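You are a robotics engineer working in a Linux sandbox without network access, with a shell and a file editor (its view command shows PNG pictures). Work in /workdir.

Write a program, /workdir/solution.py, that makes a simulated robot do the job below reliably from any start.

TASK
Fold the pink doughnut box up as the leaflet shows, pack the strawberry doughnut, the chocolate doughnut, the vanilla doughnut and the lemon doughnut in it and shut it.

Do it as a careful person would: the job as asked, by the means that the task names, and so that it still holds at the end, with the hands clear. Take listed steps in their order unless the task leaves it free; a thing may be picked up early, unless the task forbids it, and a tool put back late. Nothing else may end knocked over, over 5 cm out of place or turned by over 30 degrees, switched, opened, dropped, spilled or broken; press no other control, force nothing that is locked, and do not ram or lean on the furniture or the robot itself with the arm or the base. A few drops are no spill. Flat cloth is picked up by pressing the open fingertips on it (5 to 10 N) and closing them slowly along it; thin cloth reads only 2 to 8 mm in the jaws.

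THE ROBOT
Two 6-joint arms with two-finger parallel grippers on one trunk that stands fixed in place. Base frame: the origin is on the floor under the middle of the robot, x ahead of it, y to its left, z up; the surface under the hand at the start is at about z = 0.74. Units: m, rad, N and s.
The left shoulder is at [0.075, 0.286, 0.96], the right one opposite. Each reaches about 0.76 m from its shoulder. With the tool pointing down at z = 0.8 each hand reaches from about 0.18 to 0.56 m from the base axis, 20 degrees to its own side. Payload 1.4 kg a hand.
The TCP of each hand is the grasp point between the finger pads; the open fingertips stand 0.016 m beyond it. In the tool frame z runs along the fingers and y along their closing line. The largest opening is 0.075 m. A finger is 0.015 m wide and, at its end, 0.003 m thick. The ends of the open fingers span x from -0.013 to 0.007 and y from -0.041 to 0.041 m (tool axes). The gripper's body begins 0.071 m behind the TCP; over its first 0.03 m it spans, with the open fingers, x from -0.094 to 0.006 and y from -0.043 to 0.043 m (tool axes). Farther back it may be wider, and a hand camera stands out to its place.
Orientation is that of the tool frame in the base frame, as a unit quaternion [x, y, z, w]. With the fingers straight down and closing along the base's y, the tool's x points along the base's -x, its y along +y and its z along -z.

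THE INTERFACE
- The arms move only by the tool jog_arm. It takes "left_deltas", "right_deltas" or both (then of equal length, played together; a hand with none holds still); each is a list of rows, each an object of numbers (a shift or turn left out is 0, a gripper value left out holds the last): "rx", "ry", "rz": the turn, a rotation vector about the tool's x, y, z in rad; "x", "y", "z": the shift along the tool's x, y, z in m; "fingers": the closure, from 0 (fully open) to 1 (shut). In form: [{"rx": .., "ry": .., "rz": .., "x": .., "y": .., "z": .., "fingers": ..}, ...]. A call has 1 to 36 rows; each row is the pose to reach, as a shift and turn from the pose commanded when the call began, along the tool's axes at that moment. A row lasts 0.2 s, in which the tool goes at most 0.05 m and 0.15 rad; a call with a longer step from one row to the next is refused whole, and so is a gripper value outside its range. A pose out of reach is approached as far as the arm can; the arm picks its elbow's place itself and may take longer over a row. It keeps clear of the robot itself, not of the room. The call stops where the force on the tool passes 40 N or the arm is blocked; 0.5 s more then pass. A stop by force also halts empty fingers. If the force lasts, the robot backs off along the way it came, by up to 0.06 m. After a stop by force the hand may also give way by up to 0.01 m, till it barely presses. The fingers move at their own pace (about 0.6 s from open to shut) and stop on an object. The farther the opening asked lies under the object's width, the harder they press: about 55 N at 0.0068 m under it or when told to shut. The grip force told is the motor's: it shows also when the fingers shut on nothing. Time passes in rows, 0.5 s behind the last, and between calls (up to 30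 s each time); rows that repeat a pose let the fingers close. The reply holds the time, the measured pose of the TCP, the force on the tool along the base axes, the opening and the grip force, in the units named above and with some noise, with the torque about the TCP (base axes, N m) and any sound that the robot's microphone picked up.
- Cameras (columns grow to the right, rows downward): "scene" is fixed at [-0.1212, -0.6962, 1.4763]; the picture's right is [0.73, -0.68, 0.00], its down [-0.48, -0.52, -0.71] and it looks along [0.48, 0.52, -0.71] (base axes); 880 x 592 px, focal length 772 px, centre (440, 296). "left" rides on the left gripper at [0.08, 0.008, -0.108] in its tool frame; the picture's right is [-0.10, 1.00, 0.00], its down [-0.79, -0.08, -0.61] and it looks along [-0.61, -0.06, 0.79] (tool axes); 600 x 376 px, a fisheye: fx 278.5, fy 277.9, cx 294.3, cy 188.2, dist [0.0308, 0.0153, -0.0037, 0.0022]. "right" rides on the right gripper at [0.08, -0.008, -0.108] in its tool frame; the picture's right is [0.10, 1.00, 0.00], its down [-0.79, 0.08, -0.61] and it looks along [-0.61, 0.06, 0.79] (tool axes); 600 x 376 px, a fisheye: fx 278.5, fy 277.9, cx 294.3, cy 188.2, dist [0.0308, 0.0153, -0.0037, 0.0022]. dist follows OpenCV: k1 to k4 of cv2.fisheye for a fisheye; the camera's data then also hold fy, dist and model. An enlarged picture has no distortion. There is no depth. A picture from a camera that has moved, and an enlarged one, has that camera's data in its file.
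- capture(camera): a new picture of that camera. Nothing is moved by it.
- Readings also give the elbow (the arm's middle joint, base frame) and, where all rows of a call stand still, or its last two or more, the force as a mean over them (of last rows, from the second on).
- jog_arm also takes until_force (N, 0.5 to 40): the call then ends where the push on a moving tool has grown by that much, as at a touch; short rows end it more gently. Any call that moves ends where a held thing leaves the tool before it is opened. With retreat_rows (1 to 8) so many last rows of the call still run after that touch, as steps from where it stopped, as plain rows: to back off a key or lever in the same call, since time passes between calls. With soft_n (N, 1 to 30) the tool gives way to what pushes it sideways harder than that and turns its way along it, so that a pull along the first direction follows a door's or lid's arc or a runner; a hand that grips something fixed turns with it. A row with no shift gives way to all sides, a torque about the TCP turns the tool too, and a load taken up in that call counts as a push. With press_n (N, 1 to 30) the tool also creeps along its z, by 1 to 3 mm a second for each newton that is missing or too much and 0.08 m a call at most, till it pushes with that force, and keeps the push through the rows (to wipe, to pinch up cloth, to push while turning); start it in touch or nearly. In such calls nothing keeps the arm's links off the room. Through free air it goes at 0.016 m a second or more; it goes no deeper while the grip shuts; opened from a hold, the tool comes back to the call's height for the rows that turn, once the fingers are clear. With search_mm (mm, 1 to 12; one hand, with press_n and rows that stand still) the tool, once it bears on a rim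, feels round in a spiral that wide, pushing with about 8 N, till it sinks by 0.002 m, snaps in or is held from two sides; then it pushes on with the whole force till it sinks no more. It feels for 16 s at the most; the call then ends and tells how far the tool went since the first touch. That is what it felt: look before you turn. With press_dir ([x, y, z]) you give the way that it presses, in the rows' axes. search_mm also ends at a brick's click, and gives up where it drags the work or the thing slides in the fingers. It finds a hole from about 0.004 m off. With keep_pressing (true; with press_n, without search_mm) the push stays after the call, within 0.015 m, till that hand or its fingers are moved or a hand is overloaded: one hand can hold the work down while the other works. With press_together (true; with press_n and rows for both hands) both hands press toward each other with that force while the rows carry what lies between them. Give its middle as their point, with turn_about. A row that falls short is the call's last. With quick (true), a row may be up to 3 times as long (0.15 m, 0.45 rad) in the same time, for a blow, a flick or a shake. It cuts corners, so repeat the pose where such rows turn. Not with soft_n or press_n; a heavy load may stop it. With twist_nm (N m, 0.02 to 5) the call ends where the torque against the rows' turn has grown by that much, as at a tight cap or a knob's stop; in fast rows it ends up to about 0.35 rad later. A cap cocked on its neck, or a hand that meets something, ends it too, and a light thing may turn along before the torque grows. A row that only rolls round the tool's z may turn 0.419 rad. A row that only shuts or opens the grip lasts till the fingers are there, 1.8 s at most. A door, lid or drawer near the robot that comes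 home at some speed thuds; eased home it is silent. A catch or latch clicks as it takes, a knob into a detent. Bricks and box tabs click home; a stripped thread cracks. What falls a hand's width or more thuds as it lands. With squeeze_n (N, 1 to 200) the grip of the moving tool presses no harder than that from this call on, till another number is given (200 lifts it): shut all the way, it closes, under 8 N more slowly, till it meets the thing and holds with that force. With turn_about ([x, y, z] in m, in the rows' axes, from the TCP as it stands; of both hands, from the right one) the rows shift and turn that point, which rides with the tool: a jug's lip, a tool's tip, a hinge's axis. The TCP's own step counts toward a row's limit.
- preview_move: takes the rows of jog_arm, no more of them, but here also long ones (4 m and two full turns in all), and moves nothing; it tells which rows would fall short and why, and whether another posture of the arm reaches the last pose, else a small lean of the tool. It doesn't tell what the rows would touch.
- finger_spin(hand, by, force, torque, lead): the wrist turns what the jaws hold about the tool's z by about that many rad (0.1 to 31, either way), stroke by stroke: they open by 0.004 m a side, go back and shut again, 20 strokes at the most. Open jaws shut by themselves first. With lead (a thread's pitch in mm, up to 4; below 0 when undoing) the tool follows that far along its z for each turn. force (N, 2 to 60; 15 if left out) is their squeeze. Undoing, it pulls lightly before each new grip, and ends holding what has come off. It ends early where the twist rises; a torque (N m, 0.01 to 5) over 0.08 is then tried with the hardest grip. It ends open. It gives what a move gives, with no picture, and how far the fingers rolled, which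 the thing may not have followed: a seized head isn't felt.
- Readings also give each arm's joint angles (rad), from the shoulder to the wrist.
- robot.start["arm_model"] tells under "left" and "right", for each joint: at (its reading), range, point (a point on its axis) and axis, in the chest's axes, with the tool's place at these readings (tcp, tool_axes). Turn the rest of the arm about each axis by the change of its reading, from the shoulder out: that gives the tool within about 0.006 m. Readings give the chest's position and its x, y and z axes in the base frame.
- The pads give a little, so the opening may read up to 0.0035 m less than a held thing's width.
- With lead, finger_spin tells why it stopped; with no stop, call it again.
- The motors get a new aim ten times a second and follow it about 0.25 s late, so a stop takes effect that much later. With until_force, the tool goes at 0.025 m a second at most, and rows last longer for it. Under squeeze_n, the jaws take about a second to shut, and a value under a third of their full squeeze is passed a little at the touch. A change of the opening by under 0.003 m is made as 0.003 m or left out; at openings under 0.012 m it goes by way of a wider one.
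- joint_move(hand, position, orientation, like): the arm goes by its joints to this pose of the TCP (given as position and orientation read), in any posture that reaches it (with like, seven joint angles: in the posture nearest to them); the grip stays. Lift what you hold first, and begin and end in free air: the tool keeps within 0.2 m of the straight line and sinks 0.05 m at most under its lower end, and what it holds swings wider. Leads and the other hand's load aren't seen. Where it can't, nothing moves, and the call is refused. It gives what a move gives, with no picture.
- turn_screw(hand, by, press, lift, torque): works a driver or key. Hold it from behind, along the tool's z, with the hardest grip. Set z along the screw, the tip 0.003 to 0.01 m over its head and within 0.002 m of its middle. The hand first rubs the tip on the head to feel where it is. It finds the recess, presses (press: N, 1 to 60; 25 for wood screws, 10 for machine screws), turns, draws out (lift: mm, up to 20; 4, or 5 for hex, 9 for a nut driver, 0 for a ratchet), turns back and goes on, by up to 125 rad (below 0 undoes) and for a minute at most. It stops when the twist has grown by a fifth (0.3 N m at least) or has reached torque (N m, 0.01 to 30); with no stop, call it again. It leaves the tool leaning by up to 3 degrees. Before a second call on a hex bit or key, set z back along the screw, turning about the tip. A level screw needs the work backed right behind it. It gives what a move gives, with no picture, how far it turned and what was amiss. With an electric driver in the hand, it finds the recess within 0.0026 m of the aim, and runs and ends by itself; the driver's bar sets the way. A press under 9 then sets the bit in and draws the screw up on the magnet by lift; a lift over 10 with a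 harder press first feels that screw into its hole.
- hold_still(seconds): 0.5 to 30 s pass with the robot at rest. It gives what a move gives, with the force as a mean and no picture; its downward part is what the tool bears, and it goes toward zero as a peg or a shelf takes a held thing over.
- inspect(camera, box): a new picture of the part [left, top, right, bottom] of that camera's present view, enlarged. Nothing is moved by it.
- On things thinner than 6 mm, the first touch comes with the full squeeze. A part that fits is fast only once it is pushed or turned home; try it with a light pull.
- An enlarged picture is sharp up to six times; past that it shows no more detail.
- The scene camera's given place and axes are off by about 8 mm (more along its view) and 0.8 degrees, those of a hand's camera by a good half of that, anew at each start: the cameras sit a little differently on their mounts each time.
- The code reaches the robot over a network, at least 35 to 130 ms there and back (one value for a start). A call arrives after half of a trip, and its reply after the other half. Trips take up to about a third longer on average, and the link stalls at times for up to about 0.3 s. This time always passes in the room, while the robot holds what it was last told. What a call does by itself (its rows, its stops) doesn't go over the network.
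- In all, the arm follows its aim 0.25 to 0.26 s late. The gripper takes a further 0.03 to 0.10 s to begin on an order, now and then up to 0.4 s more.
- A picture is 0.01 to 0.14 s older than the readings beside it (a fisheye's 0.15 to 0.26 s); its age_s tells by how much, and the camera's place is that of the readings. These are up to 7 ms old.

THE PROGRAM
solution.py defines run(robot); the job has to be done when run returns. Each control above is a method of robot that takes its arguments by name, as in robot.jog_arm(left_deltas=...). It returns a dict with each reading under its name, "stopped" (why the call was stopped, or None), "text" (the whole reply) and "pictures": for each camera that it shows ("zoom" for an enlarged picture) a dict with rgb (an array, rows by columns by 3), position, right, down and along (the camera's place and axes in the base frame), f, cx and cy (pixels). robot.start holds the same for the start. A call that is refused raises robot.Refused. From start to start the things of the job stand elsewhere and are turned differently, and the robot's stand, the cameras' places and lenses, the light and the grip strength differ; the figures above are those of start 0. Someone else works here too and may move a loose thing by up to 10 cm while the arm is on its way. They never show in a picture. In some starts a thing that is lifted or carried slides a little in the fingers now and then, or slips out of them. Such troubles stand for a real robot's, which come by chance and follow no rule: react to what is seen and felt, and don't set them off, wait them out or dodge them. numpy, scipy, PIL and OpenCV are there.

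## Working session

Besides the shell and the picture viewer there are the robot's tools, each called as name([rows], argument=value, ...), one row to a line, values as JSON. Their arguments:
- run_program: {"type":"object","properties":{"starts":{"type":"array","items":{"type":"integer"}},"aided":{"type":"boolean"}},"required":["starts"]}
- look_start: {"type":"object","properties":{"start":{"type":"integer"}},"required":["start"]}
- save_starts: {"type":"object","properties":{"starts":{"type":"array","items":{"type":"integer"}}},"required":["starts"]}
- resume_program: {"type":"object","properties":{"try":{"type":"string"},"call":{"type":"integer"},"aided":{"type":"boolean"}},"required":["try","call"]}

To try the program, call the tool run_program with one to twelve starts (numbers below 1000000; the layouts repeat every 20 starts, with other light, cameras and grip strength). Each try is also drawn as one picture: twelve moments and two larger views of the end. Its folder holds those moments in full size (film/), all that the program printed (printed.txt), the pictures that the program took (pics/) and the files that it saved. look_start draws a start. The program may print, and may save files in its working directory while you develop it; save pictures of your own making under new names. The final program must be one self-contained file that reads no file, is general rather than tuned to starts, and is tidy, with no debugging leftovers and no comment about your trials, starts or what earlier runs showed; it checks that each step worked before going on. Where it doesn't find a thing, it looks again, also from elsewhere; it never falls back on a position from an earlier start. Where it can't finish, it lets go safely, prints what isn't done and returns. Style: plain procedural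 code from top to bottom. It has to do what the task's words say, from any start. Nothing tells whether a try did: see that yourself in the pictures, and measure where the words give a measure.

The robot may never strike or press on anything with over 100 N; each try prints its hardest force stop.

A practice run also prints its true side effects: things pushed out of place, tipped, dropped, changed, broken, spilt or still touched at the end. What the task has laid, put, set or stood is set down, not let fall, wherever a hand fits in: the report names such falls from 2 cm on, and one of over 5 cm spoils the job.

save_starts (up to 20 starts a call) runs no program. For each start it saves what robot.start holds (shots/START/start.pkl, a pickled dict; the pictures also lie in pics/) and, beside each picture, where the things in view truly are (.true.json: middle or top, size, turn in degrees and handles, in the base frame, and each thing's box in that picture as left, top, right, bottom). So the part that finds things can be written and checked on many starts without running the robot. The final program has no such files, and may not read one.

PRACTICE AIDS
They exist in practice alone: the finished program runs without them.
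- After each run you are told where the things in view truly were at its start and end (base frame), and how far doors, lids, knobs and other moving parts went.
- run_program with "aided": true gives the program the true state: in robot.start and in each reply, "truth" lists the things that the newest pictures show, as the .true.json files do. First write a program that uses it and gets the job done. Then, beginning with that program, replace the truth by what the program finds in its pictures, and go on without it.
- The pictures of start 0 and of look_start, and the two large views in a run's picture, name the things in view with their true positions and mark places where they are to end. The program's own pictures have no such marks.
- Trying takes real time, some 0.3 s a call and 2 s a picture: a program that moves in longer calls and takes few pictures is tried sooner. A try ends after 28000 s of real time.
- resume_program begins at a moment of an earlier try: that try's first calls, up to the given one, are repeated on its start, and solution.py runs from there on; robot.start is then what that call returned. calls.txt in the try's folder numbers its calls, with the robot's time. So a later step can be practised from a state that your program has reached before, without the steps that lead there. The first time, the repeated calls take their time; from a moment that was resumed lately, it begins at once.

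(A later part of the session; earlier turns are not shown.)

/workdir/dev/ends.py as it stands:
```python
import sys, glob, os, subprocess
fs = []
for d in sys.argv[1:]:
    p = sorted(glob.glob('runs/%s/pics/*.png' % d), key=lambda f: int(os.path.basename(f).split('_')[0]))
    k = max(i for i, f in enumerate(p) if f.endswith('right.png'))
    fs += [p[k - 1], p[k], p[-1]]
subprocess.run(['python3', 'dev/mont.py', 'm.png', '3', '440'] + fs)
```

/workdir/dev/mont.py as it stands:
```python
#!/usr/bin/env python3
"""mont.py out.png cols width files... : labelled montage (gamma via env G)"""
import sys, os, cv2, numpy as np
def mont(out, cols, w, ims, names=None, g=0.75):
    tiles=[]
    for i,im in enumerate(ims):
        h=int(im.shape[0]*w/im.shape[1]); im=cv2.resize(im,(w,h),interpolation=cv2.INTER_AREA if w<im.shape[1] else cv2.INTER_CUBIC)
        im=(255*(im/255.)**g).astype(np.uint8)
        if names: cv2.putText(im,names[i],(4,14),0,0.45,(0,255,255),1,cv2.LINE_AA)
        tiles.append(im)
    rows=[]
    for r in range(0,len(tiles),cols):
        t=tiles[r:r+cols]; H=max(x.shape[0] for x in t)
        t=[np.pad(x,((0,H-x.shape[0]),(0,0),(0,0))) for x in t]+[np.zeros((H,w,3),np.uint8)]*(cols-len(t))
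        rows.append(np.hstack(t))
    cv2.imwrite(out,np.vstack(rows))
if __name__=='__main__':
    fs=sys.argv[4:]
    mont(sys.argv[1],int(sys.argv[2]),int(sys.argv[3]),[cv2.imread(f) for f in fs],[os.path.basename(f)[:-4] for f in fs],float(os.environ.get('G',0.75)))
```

run_program(starts=[141,152,122,124])

```text
start 141: the program ran to its end; ended at 959 s after 533 calls; force stops 0; side effects: none; picture: runs/104_start141/film.png
truly, at the start (base frame, m): pink doughnut box middle [0.357, -0.261, 0.741], turned -177.0 degrees; strawberry doughnut middle [0.368, 0.134, 0.755], turned -179.0 degrees; pink doughnut box inside top [0.357, -0.263, 0.743], turned -177.0 degrees; chocolate doughnut middle [0.37, 0.049, 0.755], turned -109.0 degrees; vanilla doughnut middle [0.454, 0.137, 0.754], turned -39.0 degrees; lemon doughnut middle [0.456, 0.051, 0.755], turned 31.0 degrees; doughnut tray middle [0.412, 0.093, 0.745], turned -89.0 degrees; pink doughnut box front wall middle [0.35, -0.14, 0.741], turned to -0.0 degrees (shut 90.0, open 0.0); pink doughnut box wall top middle [0.349, -0.113, 0.741], turned to 0.0 degrees (shut 90.0, open 0.0); pink doughnut box right front ear middle [0.235, -0.145, 0.741], turned to -0.0 degrees (shut 90.0, open 0.0); pink doughnut box inner wall middle [0.347, -0.086, 0.741], turned to 0.0 degrees (shut 90.0, open 0.0); pink doughnut box right side middle [0.242, -0.268, 0.741], turned to 0.0 degrees (shut 90.0, open 0.0); pink doughnut box left front ear middle [0.465, -0.132, 0.741], turned to -0.0 degrees (shut 90.0, open 0.0); pink doughnut box left side middle [0.473, -0.254, 0.741], turned to 0.0 degrees (shut 90.0, open 0.0); pink doughnut box back wall middle [0.365, -0.381, 0.741], turned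 to 0.0 degrees (shut 90.0, open 0.0); pink doughnut box right back ear middle [0.249, -0.388, 0.741], turned to 0.0 degrees (shut 90.0, open 0.0)
truly, at the end (base frame, m): pink doughnut box middle [0.354, -0.121, 0.741], turned -180.0 degrees; pink doughnut box inside top [0.354, -0.123, 0.743], turned -180.0 degrees; doughnut tray middle [0.412, 0.093, 0.745], turned -89.0 degrees; pink doughnut box wall top middle [0.353, -0.027, 0.79], turned to 75.6 degrees (shut 90.0, open 0.0); pink doughnut box back wall middle [0.354, -0.219, 0.766], turned to 87.4 degrees (shut 90.0, open 0.0); pink doughnut box right back ear middle [0.289, -0.215, 0.766], turned to 89.4 degrees (shut 90.0, open 0.0); pink doughnut box front wall middle [0.353, -0.024, 0.766], turned to 89.6 degrees (shut 90.0, open 0.0); pink doughnut box inner wall middle [0.353, -0.031, 0.768], turned to 103.3 degrees (shut 90.0, open 0.0); pink doughnut box right front ear middle [0.291, -0.028, 0.766], turned to 89.6 degrees (shut 90.0, open 0.0); pink doughnut box lid flap middle [0.353, -0.036, 0.767], turned to 86.1 degrees (shut 90.0, open 0.0); pink doughnut box lid middle [0.354, -0.128, 0.788], turned to 93.6 degrees (shut 90.0, open 0.0); pink doughnut box right lid wing middle [0.266, -0.125, 0.769], turned to 87.8 degrees (shut 90.0, open 0.0); pink doughnut box right side middle [0.262, -0.121, 0.766], turned to 89.5 degrees (shut 90.0, open 0.0); pink doughnut box left side middle [0.445, -0.121, 0.766], turned to 89.5 degrees (shut 90.0, open 0.0)
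truly, parts that move: pink doughnut box front wall turns from 90 (shut) to 0 (open) degrees: -0 at the start, -1.9 to 90.9 on the way, 89.6 at the end; pink doughnut box wall top turns from 90 (shut) to 0 (open) degrees: 0 at the start, -0.4 to 80.7 on the way, 75.6 at the end; pink doughnut box right front ear turns from 90 (shut) to 0 (open) degrees: -0 at the start, -4.8 to 153.7 on the way, 89.6 at the end; pink doughnut box inner wall turns from 90 (shut) to 0 (open) degrees: 0 at the start, 0 to 124.2 on the way, 103.3 at the end; pink doughnut box right side turns from 90 (shut) to 0 (open) degrees: 0 at the start, 0 to 137.8 on the way, 89.5 at the end; pink doughnut box left front ear turns from 90 (shut) to 0 (open) degrees: -0 at the start, -13.7 to 153.6 on the way, 89.6 at the end; pink doughnut box left side turns from 90 (shut) to 0 (open) degrees: 0 at the start, 0 to 142.5 on the way, 89.5 at the end; pink doughnut box back wall turns from 90 (shut) to 0 (open) degrees: 0 at the start, -0.5 to 90.5 on the way, 87.4 at the end
Move cut short at 71 s: right hand out of reach, approached as far as the arm can: row 3 (row 3: the arm would meet the robot's body; short by 0.01 m and 0.07 rad)
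Move cut short at 77 s: right hand out of reach, approached as far as the arm can: row 3 (row 3: the arm would meet the robot's body; short by 0.009 m and 0.07 rad)
Move cut short at 82 s: right hand out of reach, approached as far as the arm can: row 3 (row 3: the arm would meet the robot's body; short by 0.01 m and 0.07 rad)
Move cut short at 88 s: right hand out of reach, approached as far as the arm can: row 3 (row 3: the arm would meet the robot's body; short by 0.009 m and 0.07 rad)
Move cut short at 94 s: right hand out of reach, approached as far as the arm can: row 3 (row 3: the arm would meet the robot's body; short by 0.009 m and 0.07 rad)
Move cut short at 99 s: right hand out of reach, approached as far as the arm can: row 3 (row 3: the arm would meet the robot's body; short by 0.009 m and 0.052 rad)

start 152: the program ran to its end; ended at 950 s after 479 calls; force stops 0; side effects: none; picture: runs/104_start152/film.png
truly, at the start (base frame, m): pink doughnut box middle [0.474, -0.212, 0.741], turned 177.0 degrees; strawberry doughnut middle [0.415, 0.211, 0.755], turned 173.0 degrees; pink doughnut box inside top [0.474, -0.214, 0.743], turned 177.0 degrees; chocolate doughnut middle [0.404, 0.126, 0.755], turned -117.0 degrees; vanilla doughnut middle [0.5, 0.2, 0.754], turned -47.0 degrees; lemon doughnut middle [0.489, 0.116, 0.755], turned 23.0 degrees; pink doughnut box right side middle [0.359, -0.205, 0.741], turned to 0.0 degrees (shut 90.0, open 0.0); pink doughnut box right front ear middle [0.366, -0.083, 0.741], turned to -0.0 degrees (shut 90.0, open 0.0); pink doughnut box front wall middle [0.481, -0.092, 0.741], turned to -0.0 degrees (shut 90.0, open 0.0); pink doughnut box right back ear middle [0.352, -0.325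, 0.741], turned to 0.0 degrees (shut 90.0, open 0.0); pink doughnut box wall top middle [0.483, -0.065, 0.741], turned to 0.0 degrees (shut 90.0, open 0.0); pink doughnut box inner wall middle [0.485, -0.038, 0.741], turned to 0.0 degrees (shut 90.0, open 0.0); pink doughnut box back wall middle [0.467, -0.333, 0.741], turned to 0.0 degrees (shut 90.0, open 0.0); pink doughnut box left side middle [0.59, -0.219, 0.741], turned to 0.0 degrees (shut 90.0, open 0.0); pink doughnut box left front ear middle [0.597, -0.097, 0.741], turned to -0.0 degrees (shut 90.0, open 0.0); pink doughnut box right lid wing middle [0.354, -0.445, 0.741], turned to 0.0 degrees (shut 90.0, open 0.0)
truly, at the end (base frame, m): pink doughnut box middle [0.361, -0.089, 0.741], turned 179.0 degrees; pink doughnut box inside top [0.361, -0.091, 0.743], turned 179.0 degrees; doughnut tray middle [0.452, 0.163, 0.745], turned -97.0 degrees; pink doughnut box wall top middle [0.362, 0.005, 0.79], turned to 76.2 degrees (shut 90.0, open 0.0); pink doughnut box front wall middle [0.362, 0.008, 0.766], turned to 89.6 degrees (shut 90.0, open 0.0); pink doughnut box right front ear middle [0.3, 0.005, 0.766], turned to 89.6 degrees (shut 90.0, open 0.0); pink doughnut box inner wall middle [0.362, 0.001, 0.767], turned to 102.7 degrees (shut 90.0, open 0.0); pink doughnut box lid flap middle [0.362, -0.003, 0.763], turned to 88.1 degrees (shut 90.0, open 0.0); pink doughnut box back wall middle [0.36, -0.185, 0.766], turned to 89.9 degrees (shut 90.0, open 0.0); pink doughnut box right back ear middle [0.296, -0.182, 0.766], turned to 89.6 degrees (shut 90.0, open 0.0); pink doughnut box lid middle [0.361, -0.094, 0.786], turned to 92.2 degrees (shut 90.0, open 0.0); pink doughnut box right side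 middle [0.27, -0.088, 0.766], turned to 89.4 degrees (shut 90.0, open 0.0); pink doughnut box right lid wing middle [0.274, -0.091, 0.767], turned to 87.8 degrees (shut 90.0, open 0.0); pink doughnut box left side middle [0.453, -0.09, 0.766], turned to 89.4 degrees (shut 90.0, open 0.0)
truly, parts that move: pink doughnut box right side turns from 90 (shut) to 0 (open) degrees: 0 at the start, 0 to 136.1 on the way, 89.4 at the end; pink doughnut box right front ear turns from 90 (shut) to 0 (open) degrees: -0 at the start, -2.3 to 153.7 on the way, 89.6 at the end; pink doughnut box front wall turns from 90 (shut) to 0 (open) degrees: -0 at the start, -1 to 91 on the way, 89.6 at the end; pink doughnut box right back ear turns from 90 (shut) to 0 (open) degrees: 0 at the start, -2.5 to 153.5 on the way, 89.6 at the end; pink doughnut box wall top turns from 90 (shut) to 0 (open) degrees: 0 at the start, -1 to 80.7 on the way, 76.2 at the end; pink doughnut box inner wall turns from 90 (shut) to 0 (open) degrees: 0 at the start, 0 to 124.5 on the way, 102.7 at the end; pink doughnut box back wall turns from 90 (shut) to 0 (open) degrees: 0 at the start, -1.7 to 90.5 on the way, 89.9 at the end; pink doughnut box left side turns from 90 (shut) to 0 (open) degrees: 0 at the start, 0 to 142.7 on the way, 89.4 at the end
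Move cut short at 475 s: left hand out of reach, approached as far as the arm can: row 1 (row 1: the arm can't take that pose from this posture; short by 0.0 m and 0.07 rad)

start 122: the program ran to its end; ended at 1029 s after 541 calls; force stops 0; side effects: none; picture: runs/104_start122/film.png
truly, at the start (base frame, m): pink doughnut box middle [0.439, -0.141, 0.741], turned 176.0 degrees; strawberry doughnut middle [0.399, 0.247, 0.755], turned 175.0 degrees; pink doughnut box inside top [0.439, -0.143, 0.743], turned 176.0 degrees; chocolate doughnut middle [0.392, 0.162, 0.755], turned -114.0 degrees; vanilla doughnut middle [0.484, 0.241, 0.754], turned -44.0 degrees; lemon doughnut middle [0.477, 0.156, 0.755], turned 25.0 degrees; doughnut tray middle [0.438, 0.201, 0.745], turned -94.0 degrees; pink doughnut box right side middle [0.324, -0.133, 0.741], turned to 0.0 degrees (shut 90.0, open 0.0); pink doughnut box right front ear middle [0.333, -0.01, 0.741], turned to -0.0 degrees (shut 90.0, open 0.0); pink doughnut box inner wall middle [0.452, 0.034, 0.741], turned to 0.0 degrees (shut 90.0, open 0.0); pink doughnut box wall top middle [0.45, 0.007, 0.741], turned to 0.0 degrees (shut 90.0, open 0.0); pink doughnut box right back ear middle [0.315, -0.252, 0.741], turned to 0.0 degrees (shut 90.0, open 0.0); pink doughnut box front wall middle [0.448, -0.021, 0.741], turned to -0.0 degrees (shut 90.0, open 0.0); pink doughnut box back wall middle [0.43, -0.261, 0.741], turned to 0.0 degrees (shut 90.0, open 0.0); pink doughnut box left front ear middle [0.563, -0.027, 0.741], turned to -0.0 degrees (shut 90.0, open 0.0); pink doughnut box right lid wing middle [0.316, -0.372, 0.741], turned to 0.0 degrees (shut 90.0, open 0.0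)
truly, at the end (base frame, m): pink doughnut box middle [0.352, -0.103, 0.741], turned 179.0 degrees; pink doughnut box inside top [0.352, -0.105, 0.743], turned 179.0 degrees; doughnut tray middle [0.438, 0.202, 0.745], turned -94.0 degrees; pink doughnut box wall top middle [0.353, -0.01, 0.79], turned to 78.3 degrees (shut 90.0, open 0.0); pink doughnut box front wall middle [0.353, -0.006, 0.766], turned to 89.5 degrees (shut 90.0, open 0.0); pink doughnut box inner wall middle [0.353, -0.013, 0.767], turned to 100.6 degrees (shut 90.0, open 0.0); pink doughnut box right front ear middle [0.29, -0.009, 0.766], turned to 89.6 degrees (shut 90.0, open 0.0); pink doughnut box lid flap middle [0.353, -0.018, 0.765], turned to 86.0 degrees (shut 90.0, open 0.0); pink doughnut box back wall middle [0.35, -0.201, 0.766], turned to 87.8 degrees (shut 90.0, open 0.0); pink doughnut box right back ear middle [0.286, -0.196, 0.766], turned to 89.4 degrees (shut 90.0, open 0.0); pink doughnut box lid middle [0.351, -0.11, 0.787], turned to 93.8 degrees (shut 90.0, open 0.0); pink doughnut box right side middle [0.26, -0.102, 0.766], turned to 89.6 degrees (shut 90.0, open 0.0); pink doughnut box right lid wing middle [0.265, -0.106, 0.768], turned to 90.0 degrees (shut 90.0, open 0.0); pink doughnut box left side middle [0.443, -0.104, 0.766], turned to 89.6 degrees (shut 90.0, open 0.0)
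truly, parts that move: pink doughnut box right side turns from 90 (shut) to 0 (open) degrees: 0 at the start, 0 to 135.3 on the way, 89.6 at the end; pink doughnut box right front ear turns from 90 (shut) to 0 (open) degrees: -0 at the start, -1.3 to 153.9 on the way, 89.6 at the end; pink doughnut box inner wall turns from 90 (shut) to 0 (open) degrees: 0 at the start, 0 to 122.3 on the way, 100.6 at the end; pink doughnut box wall top turns from 90 (shut) to 0 (open) degrees: 0 at the start, -0.9 to 83.7 on the way, 78.3 at the end; pink doughnut box right back ear turns from 90 (shut) to 0 (open) degrees: 0 at the start, -1.3 to 153.4 on the way, 89.4 at the end; pink doughnut box front wall turns from 90 (shut) to 0 (open) degrees: -0 at the start, -1 to 91.6 on the way, 89.5 at the end; pink doughnut box back wall turns from 90 (shut) to 0 (open) degrees: 0 at the start, -0.9 to 90.5 on the way, 87.8 at the end; pink doughnut box left front ear turns from 90 (shut) to 0 (open) degrees: -0 at the start, -13.9 to 153.8 on the way, 89.6 at the end

start 124: the program ran to its end; ended at 1025 s after 557 calls; force stops 0; side effects: none; picture: runs/104_start124/film.png
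truly, at the start (base frame, m): pink doughnut box middle [0.387, -0.168, 0.741], turned 167.0 degrees; strawberry doughnut middle [0.416, 0.209, 0.755], turned 174.0 degrees; pink doughnut box inside top [0.386, -0.17, 0.743], turned 167.0 degrees; chocolate doughnut middle [0.407, 0.124, 0.755], turned -116.0 degrees; vanilla doughnut middle [0.501, 0.2, 0.754], turned -46.0 degrees; lemon doughnut middle [0.492, 0.115, 0.755], turned 24.0 degrees; pink doughnut box right side middle [0.274, -0.142, 0.741], turned to -0.0 degrees (shut 90.0, open 0.0); pink doughnut box right front ear middle [0.302, -0.023, 0.741], turned to -0.0 degrees (shut 90.0, open 0.0); pink doughnut box front wall middle [0.414, -0.051, 0.741], turned to -0.0 degrees (shut 90.0, open 0.0); pink doughnut box wall top middle [0.42, -0.024, 0.741], turned to 0.0 degrees (shut 90.0, open 0.0); doughnut tray middle [0.454, 0.162, 0.745], turned -96.0 degrees; pink doughnut box inner wall middle [0.426, 0.002, 0.741], turned to 0.0 degrees (shut 90.0, open 0.0); pink doughnut box right back ear middle [0.247, -0.26, 0.741], turned to 0.0 degrees (shut 90.0, open 0.0); pink doughnut box back wall middle [0.359, -0.286, 0.741], turned to 0.0 degrees (shut 90.0, open 0.0); pink doughnut box left side middle [0.499, -0.194, 0.741], turned to 0.0 degrees (shut 90.0, open 0.0); pink doughnut box left front ear middle [0.527, -0.075, 0.741], turned to -0.0 degrees (shut 90.0, open 0.0)
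truly, at the end (base frame, m): pink doughnut box middle [0.358, -0.106, 0.741], turned -180.0 degrees; pink doughnut box inside top [0.358, -0.108, 0.743], turned -180.0 degrees; doughnut tray middle [0.454, 0.162, 0.745], turned -96.0 degrees; pink doughnut box wall top middle [0.358, -0.013, 0.79], turned to 78.0 degrees (shut 90.0, open 0.0); pink doughnut box front wall middle [0.358, -0.01, 0.766], turned to 89.5 degrees (shut 90.0, open 0.0); pink doughnut box inner wall middle [0.358, -0.017, 0.767], turned to 101.0 degrees (shut 90.0, open 0.0); pink doughnut box right front ear middle [0.296, -0.013, 0.766], turned to 89.6 degrees (shut 90.0, open 0.0); pink doughnut box back wall middle [0.358, -0.203, 0.766], turned to 90.3 degrees (shut 90.0, open 0.0); pink doughnut box lid flap middle [0.358, -0.02, 0.763], turned to 88.6 degrees (shut 90.0, open 0.0); pink doughnut box right back ear middle [0.294, -0.2, 0.766], turned to 89.8 degrees (shut 90.0, open 0.0); pink doughnut box lid middle [0.358, -0.111, 0.786], turned to 91.7 degrees (shut 90.0, open 0.0); pink doughnut box right side middle [0.266, -0.107, 0.766], turned to 89.4 degrees (shut 90.0, open 0.0); pink doughnut box right lid wing middle [0.271, -0.109, 0.767], turned to 88.8 degrees (shut 90.0, open 0.0); pink doughnut box left side middle [0.45, -0.106, 0.766], turned to 89.4 degrees (shut 90.0, open 0.0)
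truly, parts that move: pink doughnut box right side turns from 90 (shut) to 0 (open) degrees: -0 at the start, -0 to 132.2 on the way, 89.4 at the end; pink doughnut box right front ear turns from 90 (shut) to 0 (open) degrees: -0 at the start, -0 to 153.8 on the way, 89.6 at the end; pink doughnut box front wall turns from 90 (shut) to 0 (open) degrees: -0 at the start, -1.4 to 92.6 on the way, 89.5 at the end; pink doughnut box wall top turns from 90 (shut) to 0 (open) degrees: 0 at the start, -0.8 to 83.6 on the way, 78 at the end; pink doughnut box inner wall turns from 90 (shut) to 0 (open) degrees: 0 at the start, 0 to 125.2 on the way, 101 at the end; pink doughnut box right back ear turns from 90 (shut) to 0 (open) degrees: 0 at the start, -0.1 to 153.5 on the way, 89.8 at the end; pink doughnut box back wall turns from 90 (shut) to 0 (open) degrees: 0 at the start, -3 to 90.5 on the way, 90.3 at the end; pink doughnut box left side turns from 90 (shut) to 0 (open) degrees: 0 at the start, 0 to 142.3 on the way, 89.4 at the end
```

```bash
cd /workdir && for d in runs/104_start*; do echo "== $d"; cat $d/printed.txt | tail -5; done; python3 dev/ends.py 104_start141 104_start152 104_start122 104_start124 102_start165 102_start123 102_start127; cmp solution.py final_104.py
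```

```text
== runs/104_start122
== runs/104_start124
== runs/104_start141
Move cut short at 77 s: right hand out of reach, approached as far as the arm can: row 3 (row 3: the arm would meet the robot's body; short by 0.009 m and 0.07 rad)
Move cut short at 82 s: right hand out of reach, approached as far as the arm can: row 3 (row 3: the arm would meet the robot's body; short by 0.01 m and 0.07 rad)
Move cut short at 88 s: right hand out of reach, approached as far as the arm can: row 3 (row 3: the arm would meet the robot's body; short by 0.009 m and 0.07 rad)
Move cut short at 94 s: right hand out of reach, approached as far as the arm can: row 3 (row 3: the arm would meet the robot's body; short by 0.009 m and 0.07 rad)
Move cut short at 99 s: right hand out of reach, approached as far as the arm can: row 3 (row 3: the arm would meet the robot's body; short by 0.009 m and 0.052 rad)
== runs/104_start152
Move cut short at 475 s: left hand out of reach, approached as far as the arm can: row 1 (row 1: the arm can't take that pose from this posture; short by 0.0 m and 0.07 rad)
```

View /workdir/m.png

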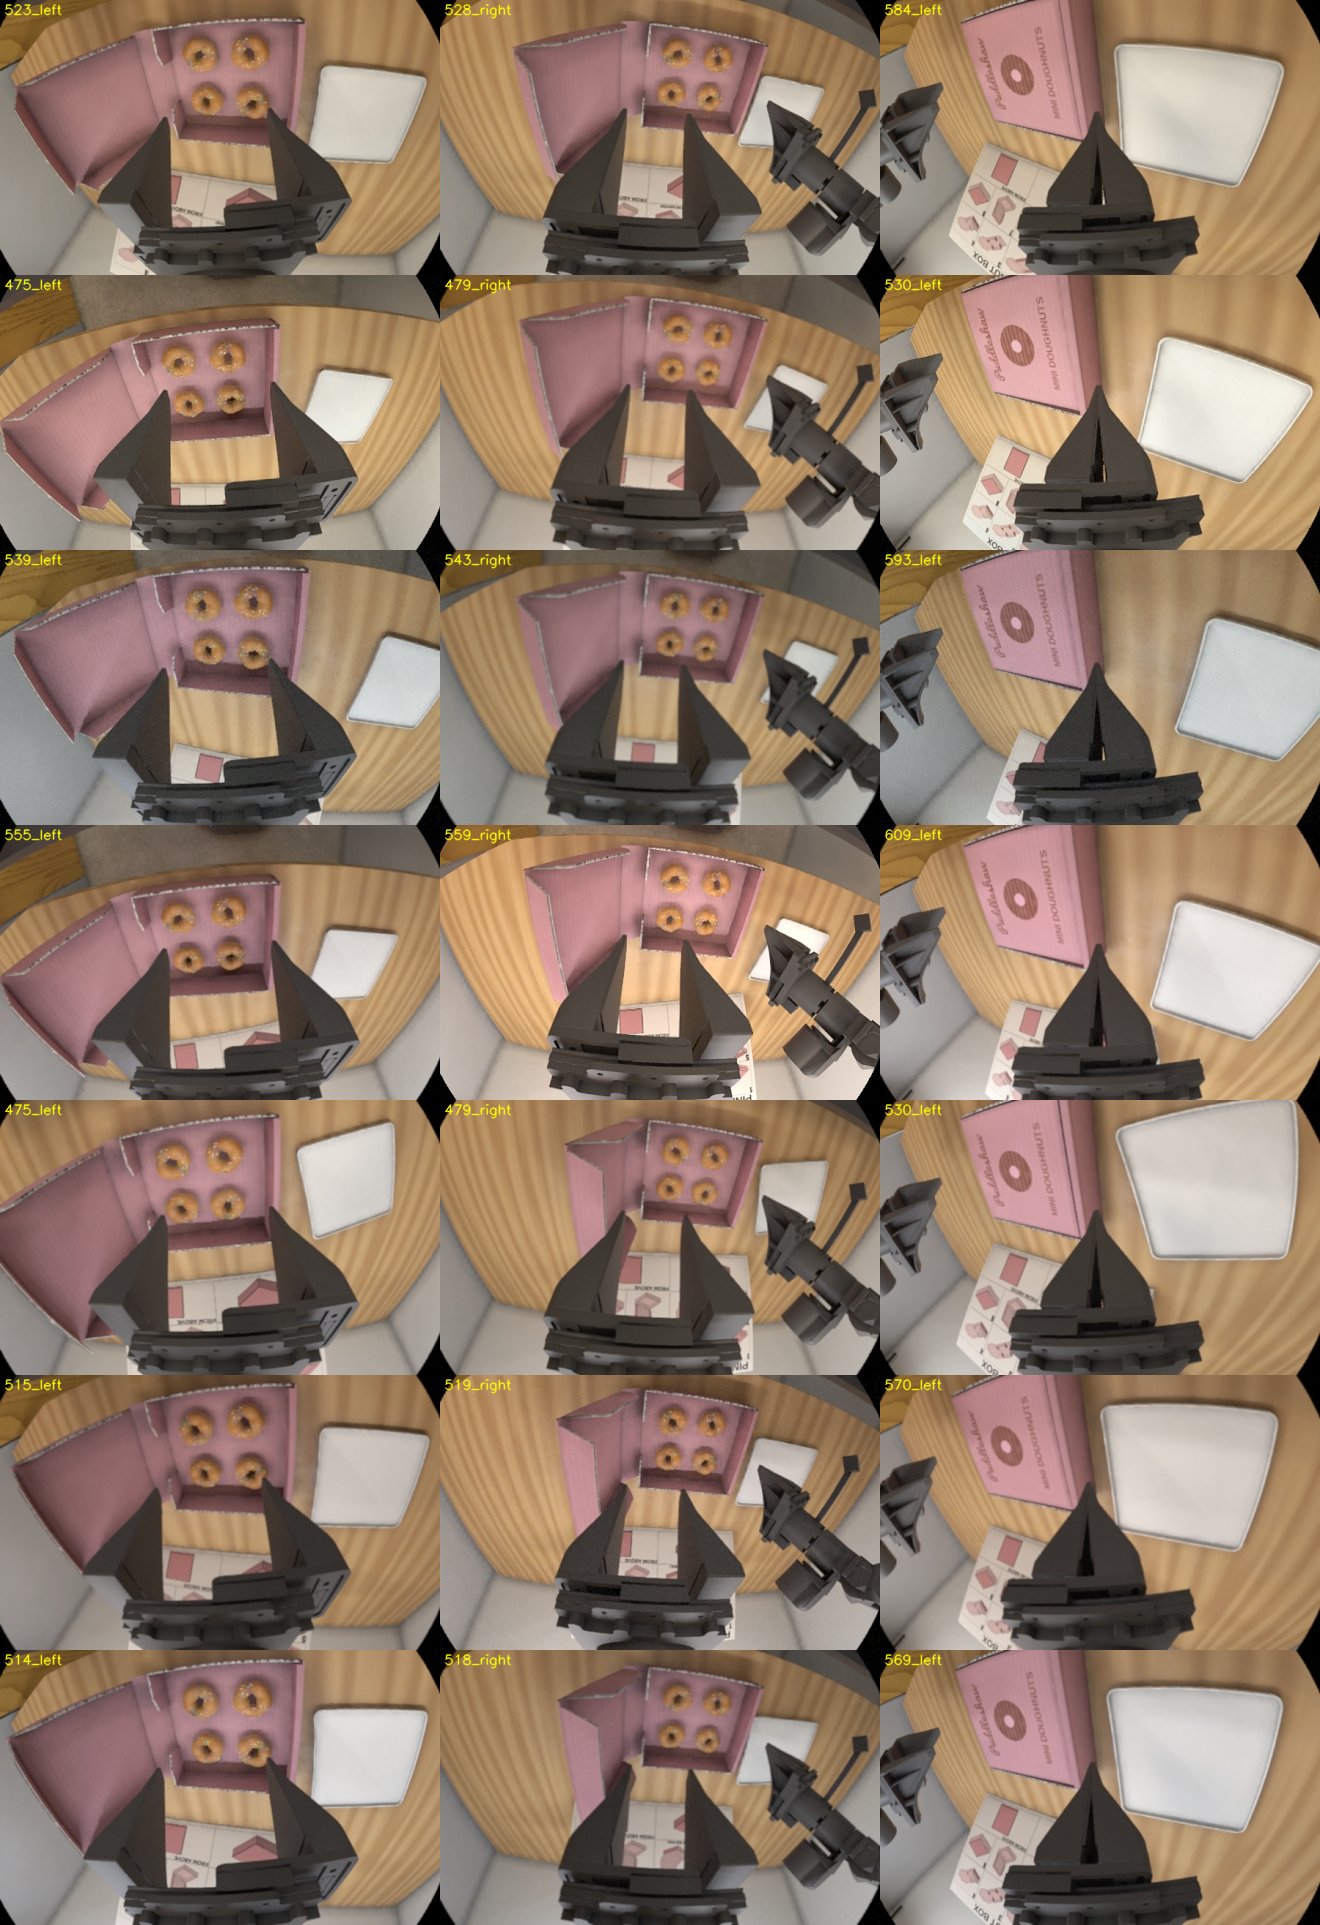

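run_program(starts=[131,134,136,138])

```text
start 131: the program ran to its end; ended at 962 s after 505 calls; force stops 0; side effects: none; picture: runs/105_start131/film.png
truly, at the start (base frame, m): pink doughnut box middle [0.304, -0.109, 0.741], turned -166.0 degrees; strawberry doughnut middle [0.257, 0.237, 0.755], turned 180.0 degrees; pink doughnut box inside top [0.304, -0.11, 0.743], turned -166.0 degrees; chocolate doughnut middle [0.257, 0.152, 0.755], turned -110.0 degrees; vanilla doughnut middle [0.343, 0.238, 0.754], turned -40.0 degrees; lemon doughnut middle [0.343, 0.152, 0.755], turned 30.0 degrees; pink doughnut box left side middle [0.416, -0.081, 0.741], turned to 0.0 degrees (shut 90.0, open 0.0); pink doughnut box front wall middle [0.275, 0.009, 0.741], turned to -0.0 degrees (shut 90.0, open 0.0); pink doughnut box wall top middle [0.268, 0.035, 0.741], turned to -0.0 degrees (shut 90.0, open 0.0); pink doughnut box left front ear middle [0.387, 0.038, 0.741], turned to -0.0 degrees (shut 90.0, open 0.0); doughnut tray middle [0.3, 0.195, 0.745], turned -90.0 degrees; pink doughnut box right side middle [0.192, -0.136, 0.741], turned to 0.0 degrees (shut 90.0, open 0.0); pink doughnut box back wall middle [0.333, -0.226, 0.741], turned to -0.0 degrees (shut 90.0, open 0.0); pink doughnut box inner wall middle [0.262, 0.061, 0.741], turned to 0.0 degrees (shut 90.0, open 0.0); pink doughnut box left back ear middle [0.445, -0.197, 0.741], turned to 0.0 degrees (shut 90.0, open 0.0); pink doughnut box right front ear middle [0.162, -0.018, 0.741], turned to -0.0 degrees (shut 90.0, open 0.0)
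truly, at the end (base frame, m): pink doughnut box middle [0.351, -0.111, 0.741], turned 177.0 degrees; pink doughnut box inside top [0.351, -0.112, 0.743], turned 177.0 degrees; doughnut tray middle [0.3, 0.195, 0.745], turned -90.0 degrees; pink doughnut box wall top middle [0.355, -0.017, 0.79], turned to 77.0 degrees (shut 90.0, open 0.0); pink doughnut box front wall middle [0.355, -0.014, 0.766], turned to 89.6 degrees (shut 90.0, open 0.0); pink doughnut box right front ear middle [0.293, -0.015, 0.766], turned to 89.6 degrees (shut 90.0, open 0.0); pink doughnut box inner wall middle [0.355, -0.021, 0.767], turned to 102.0 degrees (shut 90.0, open 0.0); pink doughnut box back wall middle [0.346, -0.208, 0.766], turned to 87.5 degrees (shut 90.0, open 0.0); pink doughnut box lid flap middle [0.355, -0.026, 0.763], turned to 85.2 degrees (shut 90.0, open 0.0); pink doughnut box right back ear middle [0.282, -0.201, 0.766], turned to 89.4 degrees (shut 90.0, open 0.0); pink doughnut box lid middle [0.351, -0.118, 0.786], turned to 94.6 degrees (shut 90.0, open 0.0); pink doughnut box right side middle [0.259, -0.106, 0.766], turned to 89.6 degrees (shut 90.0, open 0.0); pink doughnut box right lid wing middle [0.264, -0.111, 0.767], turned to 90.6 degrees (shut 90.0, open 0.0); pink doughnut box left side middle [0.443, -0.115, 0.766], turned to 89.6 degrees (shut 90.0, open 0.0); doughnut box leaflet middle [0.593, -0.075, 0.873], turned -87.0 degrees
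truly, parts that move: pink doughnut box left side turns from 90 (shut) to 0 (open) degrees: 0 at the start, 0 to 142.4 on the way, 89.6 at the end; pink doughnut box front wall turns from 90 (shut) to 0 (open) degrees: -0 at the start, -1.4 to 91 on the way, 89.6 at the end; pink doughnut box wall top turns from 90 (shut) to 0 (open) degrees: -0 at the start, -0.9 to 80.8 on the way, 77 at the end; pink doughnut box left front ear turns from 90 (shut) to 0 (open) degrees: -0 at the start, -13.3 to 153.4 on the way, 89.6 at the end; pink doughnut box right side turns from 90 (shut) to 0 (open) degrees: 0 at the start, 0 to 138 on the way, 89.6 at the end; pink doughnut box back wall turns from 90 (shut) to 0 (open) degrees: -0 at the start, -0.4 to 90.5 on the way, 87.5 at the end; pink doughnut box inner wall turns from 90 (shut) to 0 (open) degrees: 0 at the start, 0 to 123.5 on the way, 102 at the end; pink doughnut box left back ear turns from 90 (shut) to 0 (open) degrees: 0 at the start, -13.6 to 153.3 on the way, 89.6 at the end
Not done: shut the lid

start 134: the program ran to its end; ended at 1069 s after 537 calls; force stops 2, the hardest at 40 N; side effects: none; picture: runs/105_start134/film.png
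truly, at the start (base frame, m): pink doughnut box middle [0.433, -0.083, 0.741], turned -158.0 degrees; strawberry doughnut middle [0.417, 0.278, 0.755], turned -171.0 degrees; pink doughnut box inside top [0.433, -0.085, 0.743], turned -158.0 degrees; chocolate doughnut middle [0.429, 0.194, 0.755], turned -101.0 degrees; vanilla doughnut middle [0.501, 0.291, 0.754], turned -31.0 degrees; lemon doughnut middle [0.514, 0.207, 0.755], turned 39.0 degrees; pink doughnut box right front ear middle [0.28, -0.013, 0.741], turned to -0.0 degrees (shut 90.0, open 0.0); pink doughnut box right side middle [0.325, -0.126, 0.741], turned to 0.0 degrees (shut 90.0, open 0.0); pink doughnut box front wall middle [0.387, 0.029, 0.741], turned to -0.0 degrees (shut 90.0, open 0.0); pink doughnut box wall top middle [0.377, 0.054, 0.741], turned to -0.0 degrees (shut 90.0, open 0.0); pink doughnut box inner wall middle [0.367, 0.079, 0.741], turned to 0.0 degrees (shut 90.0, open 0.0); doughnut tray middle [0.465, 0.242, 0.745], turned -81.0 degrees; pink doughnut box right back ear middle [0.371, -0.238, 0.741], turned to 0.0 degrees (shut 90.0, open 0.0); pink doughnut box left front ear middle [0.494, 0.074, 0.741], turned to -0.0 degrees (shut 90.0, open 0.0); pink doughnut box back wall middle [0.478, -0.195, 0.741], turned to 0.0 degrees (shut 90.0, open 0.0); pink doughnut box left side middle [0.54, -0.04, 0.741], turned to 0.0 degrees (shut 90.0, open 0.0)
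truly, at the end (base frame, m): pink doughnut box middle [0.357, -0.109, 0.741], turned -179.0 degrees; pink doughnut box inside top [0.357, -0.111, 0.743], turned -179.0 degrees; doughnut tray middle [0.465, 0.242, 0.745], turned -81.0 degrees; pink doughnut box wall top middle [0.356, -0.016, 0.79], turned to 76.5 degrees (shut 90.0, open 0.0); pink doughnut box front wall middle [0.356, -0.013, 0.766], turned to 89.6 degrees (shut 90.0, open 0.0); pink doughnut box inner wall middle [0.356, -0.02, 0.767], turned to 102.5 degrees (shut 90.0, open 0.0); pink doughnut box right front ear middle [0.294, -0.017, 0.766], turned to 89.6 degrees (shut 90.0, open 0.0); pink doughnut box back wall middle [0.359, -0.207, 0.766], turned to 87.6 degrees (shut 90.0, open 0.0); pink doughnut box lid flap middle [0.356, -0.024, 0.763], turned to 85.4 degrees (shut 90.0, open 0.0); pink doughnut box right back ear middle [0.294, -0.203, 0.766], turned to 89.9 degrees (shut 90.0, open 0.0); pink doughnut box lid middle [0.357, -0.116, 0.786], turned to 94.4 degrees (shut 90.0, open 0.0); pink doughnut box right lid wing middle [0.27, -0.115, 0.767], turned to 87.8 degrees (shut 90.0, open 0.0); pink doughnut box right side middle [0.266, -0.111, 0.766], turned to 89.6 degrees (shut 90.0, open 0.0); pink doughnut box left side middle [0.449, -0.108, 0.766], turned to 89.6 degrees (shut 90.0, open 0.0)
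truly, parts that move: pink doughnut box right front ear turns from 90 (shut) to 0 (open) degrees: -0 at the start, -6.5 to 154.1 on the way, 89.6 at the end; pink doughnut box right side turns from 90 (shut) to 0 (open) degrees: 0 at the start, 0 to 138.9 on the way, 89.6 at the end; pink doughnut box front wall turns from 90 (shut) to 0 (open) degrees: -0 at the start, -1.9 to 92.4 on the way, 89.6 at the end; pink doughnut box wall top turns from 90 (shut) to 0 (open) degrees: -0 at the start, -0.6 to 80.6 on the way, 76.5 at the end; pink doughnut box inner wall turns from 90 (shut) to 0 (open) degrees: 0 at the start, 0 to 123.4 on the way, 102.5 at the end; pink doughnut box right back ear turns from 90 (shut) to 0 (open) degrees: 0 at the start, -6.7 to 153.6 on the way, 89.9 at the end; pink doughnut box left front ear turns from 90 (shut) to 0 (open) degrees: -0 at the start, -12.6 to 153.8 on the way, 89.6 at the end; pink doughnut box back wall turns from 90 (shut) to 0 (open) degrees: 0 at the start, -2.3 to 90.5 on the way, 87.6 at the end
Move cut short at 44 s: stopped in row 4 (right hand): the force on the tool passed its limit at 40 N (the readings are from after the stop); the commanded pose is now the measured one
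Move cut short at 158 s: stopped in row 8 (right hand): the force on the tool passed its limit at 40 N (the readings are from after the stop); the commanded pose is now the measured one

start 136: the program ran to its end; ended at 1007 s after 508 calls; force stops 0; side effects: none; picture: runs/105_start136/film.png
truly, at the start (base frame, m): pink doughnut box middle [0.403, -0.172, 0.741], turned -171.0 degrees; strawberry doughnut middle [0.289, 0.224, 0.755], turned -167.0 degrees; pink doughnut box inside top [0.404, -0.174, 0.743], turned -171.0 degrees; chocolate doughnut middle [0.307, 0.141, 0.755], turned -97.0 degrees; vanilla doughnut middle [0.372, 0.243, 0.754], turned -27.0 degrees; lemon doughnut middle [0.391, 0.16, 0.755], turned 43.0 degrees; doughnut tray middle [0.34, 0.192, 0.745], turned -77.0 degrees; pink doughnut box right front ear middle [0.269, -0.07, 0.741], turned to -0.0 degrees (shut 90.0, open 0.0); pink doughnut box front wall middle [0.384, -0.053, 0.741], turned to -0.0 degrees (shut 90.0, open 0.0); pink doughnut box wall top middle [0.379, -0.026, 0.741], turned to 0.0 degrees (shut 90.0, open 0.0); pink doughnut box right side middle [0.289, -0.191, 0.741], turned to 0.0 degrees (shut 90.0, open 0.0); pink doughnut box inner wall middle [0.375, 0.001, 0.741], turned to 0.0 degrees (shut 90.0, open 0.0); pink doughnut box left front ear middle [0.497, -0.032, 0.741], turned to -0.0 degrees (shut 90.0, open 0.0); pink doughnut box left side middle [0.517, -0.153, 0.741], turned to 0.0 degrees (shut 90.0, open 0.0); pink doughnut box right back ear middle [0.309, -0.31, 0.741], turned to 0.0 degrees (shut 90.0, open 0.0); pink doughnut box back wall middle [0.423, -0.291, 0.741], turned to 0.0 degrees (shut 90.0,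 open 0.0)
truly, at the end (base frame, m): pink doughnut box middle [0.357, -0.108, 0.741], turned -180.0 degrees; pink doughnut box inside top [0.357, -0.11, 0.743], turned -180.0 degrees; doughnut tray middle [0.34, 0.192, 0.745], turned -77.0 degrees; pink doughnut box wall top middle [0.356, -0.014, 0.79], turned to 77.2 degrees (shut 90.0, open 0.0); pink doughnut box front wall middle [0.356, -0.011, 0.766], turned to 89.6 degrees (shut 90.0, open 0.0); pink doughnut box inner wall middle [0.356, -0.018, 0.767], turned to 101.7 degrees (shut 90.0, open 0.0); pink doughnut box right front ear middle [0.294, -0.015, 0.766], turned to 89.6 degrees (shut 90.0, open 0.0); pink doughnut box back wall middle [0.357, -0.205, 0.766], turned to 87.8 degrees (shut 90.0, open 0.0); pink doughnut box lid flap middle [0.356, -0.023, 0.763], turned to 85.6 degrees (shut 90.0, open 0.0); pink doughnut box right back ear middle [0.293, -0.202, 0.766], turned to 89.4 degrees (shut 90.0, open 0.0); pink doughnut box lid middle [0.357, -0.115, 0.786], turned to 94.2 degrees (shut 90.0, open 0.0); pink doughnut box right lid wing middle [0.269, -0.113, 0.767], turned to 87.8 degrees (shut 90.0, open 0.0); pink doughnut box right side middle [0.265, -0.108, 0.766], turned to 89.6 degrees (shut 90.0, open 0.0); pink doughnut box left side middle [0.448, -0.107, 0.766], turned to 89.6 degrees (shut 90.0, open 0.0)
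truly, parts that move: pink doughnut box right front ear turns from 90 (shut) to 0 (open) degrees: -0 at the start, -0 to 153.7 on the way, 89.6 at the end; pink doughnut box front wall turns from 90 (shut) to 0 (open) degrees: -0 at the start, -0.8 to 91 on the way, 89.6 at the end; pink doughnut box wall top turns from 90 (shut) to 0 (open) degrees: 0 at the start, -0.4 to 83.4 on the way, 77.2 at the end; pink doughnut box right side turns from 90 (shut) to 0 (open) degrees: 0 at the start, 0 to 134.1 on the way, 89.6 at the end; pink doughnut box inner wall turns from 90 (shut) to 0 (open) degrees: 0 at the start, 0 to 123.7 on the way, 101.7 at the end; pink doughnut box left front ear turns from 90 (shut) to 0 (open) degrees: -0 at the start, -12.4 to 153.8 on the way, 89.6 at the end; pink doughnut box left side turns from 90 (shut) to 0 (open) degrees: 0 at the start, 0 to 142 on the way, 89.6 at the end; pink doughnut box right back ear turns from 90 (shut) to 0 (open) degrees: 0 at the start, 0 to 153.5 on the way, 89.4 at the end

start 138: the program ran to its end; ended at 969 s after 504 calls; force stops 0; side effects: none; picture: runs/105_start138/film.png
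truly, at the start (base frame, m): pink doughnut box middle [0.374, -0.207, 0.741], turned 177.0 degrees; strawberry doughnut middle [0.292, 0.19, 0.755], turned -179.0 degrees; pink doughnut box inside top [0.373, -0.209, 0.743], turned 177.0 degrees; chocolate doughnut middle [0.294, 0.105, 0.755], turned -109.0 degrees; vanilla doughnut middle [0.378, 0.191, 0.754], turned -39.0 degrees; lemon doughnut middle [0.379, 0.106, 0.755], turned 31.0 degrees; doughnut tray middle [0.336, 0.148, 0.745], turned -89.0 degrees; pink doughnut box right front ear middle [0.264, -0.079, 0.741], turned to -0.0 degrees (shut 90.0, open 0.0); pink doughnut box front wall middle [0.38, -0.086, 0.741], turned to -0.0 degrees (shut 90.0, open 0.0); pink doughnut box wall top middle [0.381, -0.059, 0.741], turned to 0.0 degrees (shut 90.0, open 0.0); pink doughnut box inner wall middle [0.382, -0.032, 0.741], turned to 0.0 degrees (shut 90.0, open 0.0); pink doughnut box right side middle [0.258, -0.201, 0.741], turned to 0.0 degrees (shut 90.0, open 0.0); pink doughnut box left front ear middle [0.495, -0.09, 0.741], turned to -0.0 degrees (shut 90.0, open 0.0); pink doughnut box left side middle [0.489, -0.213, 0.741], turned to 0.0 degrees (shut 90.0, open 0.0); pink doughnut box right back ear middle [0.252, -0.321, 0.741], turned to 0.0 degrees (shut 90.0, open 0.0); pink doughnut box back wall middle [0.367, -0.327, 0.741], turned to 0.0 degrees (shut 90.0, open 0.0)
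truly, at the end (base frame, m): pink doughnut box middle [0.345, -0.113, 0.741], turned 178.0 degrees; pink doughnut box inside top [0.345, -0.115, 0.743], turned 178.0 degrees; doughnut tray middle [0.336, 0.148, 0.745], turned -89.0 degrees; pink doughnut box wall top middle [0.349, -0.02, 0.791], turned to 73.7 degrees (shut 90.0, open 0.0); pink doughnut box front wall middle [0.349, -0.017, 0.766], turned to 89.7 degrees (shut 90.0, open 0.0); pink doughnut box inner wall middle [0.349, -0.024, 0.768], turned to 105.1 degrees (shut 90.0, open 0.0); pink doughnut box right front ear middle [0.286, -0.018, 0.766], turned to 89.6 degrees (shut 90.0, open 0.0); pink doughnut box back wall middle [0.342, -0.211, 0.766], turned to 87.5 degrees (shut 90.0, open 0.0); pink doughnut box lid flap middle [0.348, -0.028, 0.763], turned to 85.3 degrees (shut 90.0, open 0.0); pink doughnut box right back ear middle [0.277, -0.204, 0.766], turned to 89.6 degrees (shut 90.0, open 0.0); pink doughnut box lid middle [0.345, -0.12, 0.786], turned to 94.5 degrees (shut 90.0, open 0.0); pink doughnut box left lid wing middle [0.433, -0.121, 0.767], turned to 87.8 degrees (shut 90.0, open 0.0); pink doughnut box right lid wing middle [0.258, -0.114, 0.767], turned to 90.9 degrees (shut 90.0, open 0.0); pink doughnut box right side middle [0.254, -0.11, 0.766], turned to 89.6 degrees (shut 90.0, open 0.0); pink doughnut box left side middle [0.437, -0.117, 0.766], turned to 89.6 degrees (shut 90.0, open 0.0)
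truly, parts that move: pink doughnut box right front ear turns from 90 (shut) to 0 (open) degrees: -0 at the start, -7.4 to 153.9 on the way, 89.6 at the end; pink doughnut box front wall turns from 90 (shut) to 0 (open) degrees: -0 at the start, -1.3 to 90.7 on the way, 89.7 at the end; pink doughnut box wall top turns from 90 (shut) to 0 (open) degrees: 0 at the start, -1.1 to 79.5 on the way, 73.7 at the end; pink doughnut box inner wall turns from 90 (shut) to 0 (open) degrees: 0 at the start, 0 to 123.5 on the way, 105.1 at the end; pink doughnut box right side turns from 90 (shut) to 0 (open) degrees: 0 at the start, 0 to 139.6 on the way, 89.6 at the end; pink doughnut box left front ear turns from 90 (shut) to 0 (open) degrees: -0 at the start, -10.5 to 153.7 on the way, 89.6 at the end; pink doughnut box left side turns from 90 (shut) to 0 (open) degrees: 0 at the start, -0.1 to 141.1 on the way, 89.6 at the end; pink doughnut box right back ear turns from 90 (shut) to 0 (open) degrees: 0 at the start, -7.7 to 153.7 on the way, 89.6 at the end
Move cut short at 62 s: right hand out of reach, approached as far as the arm can: row 4 (row 4: the arm would meet the robot's body; short by 0.004 m and 0.035 rad)
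Not done: shut the lid
```

```bash
cd /workdir && for d in runs/105_start*; do echo "== $d"; grep -v "^Move cut short" $d/printed.txt | tail -5; done; python3 dev/ends.py 105_start131 105_start134 105_start136 105_start138; cmp solution.py final_104.py; grep -n "#dev\|truth\|open(" solution.py | head
```

```text
== runs/105_start131
Not done: shut the lid
== runs/105_start134
== runs/105_start136
== runs/105_start138
Not done: shut the lid
```

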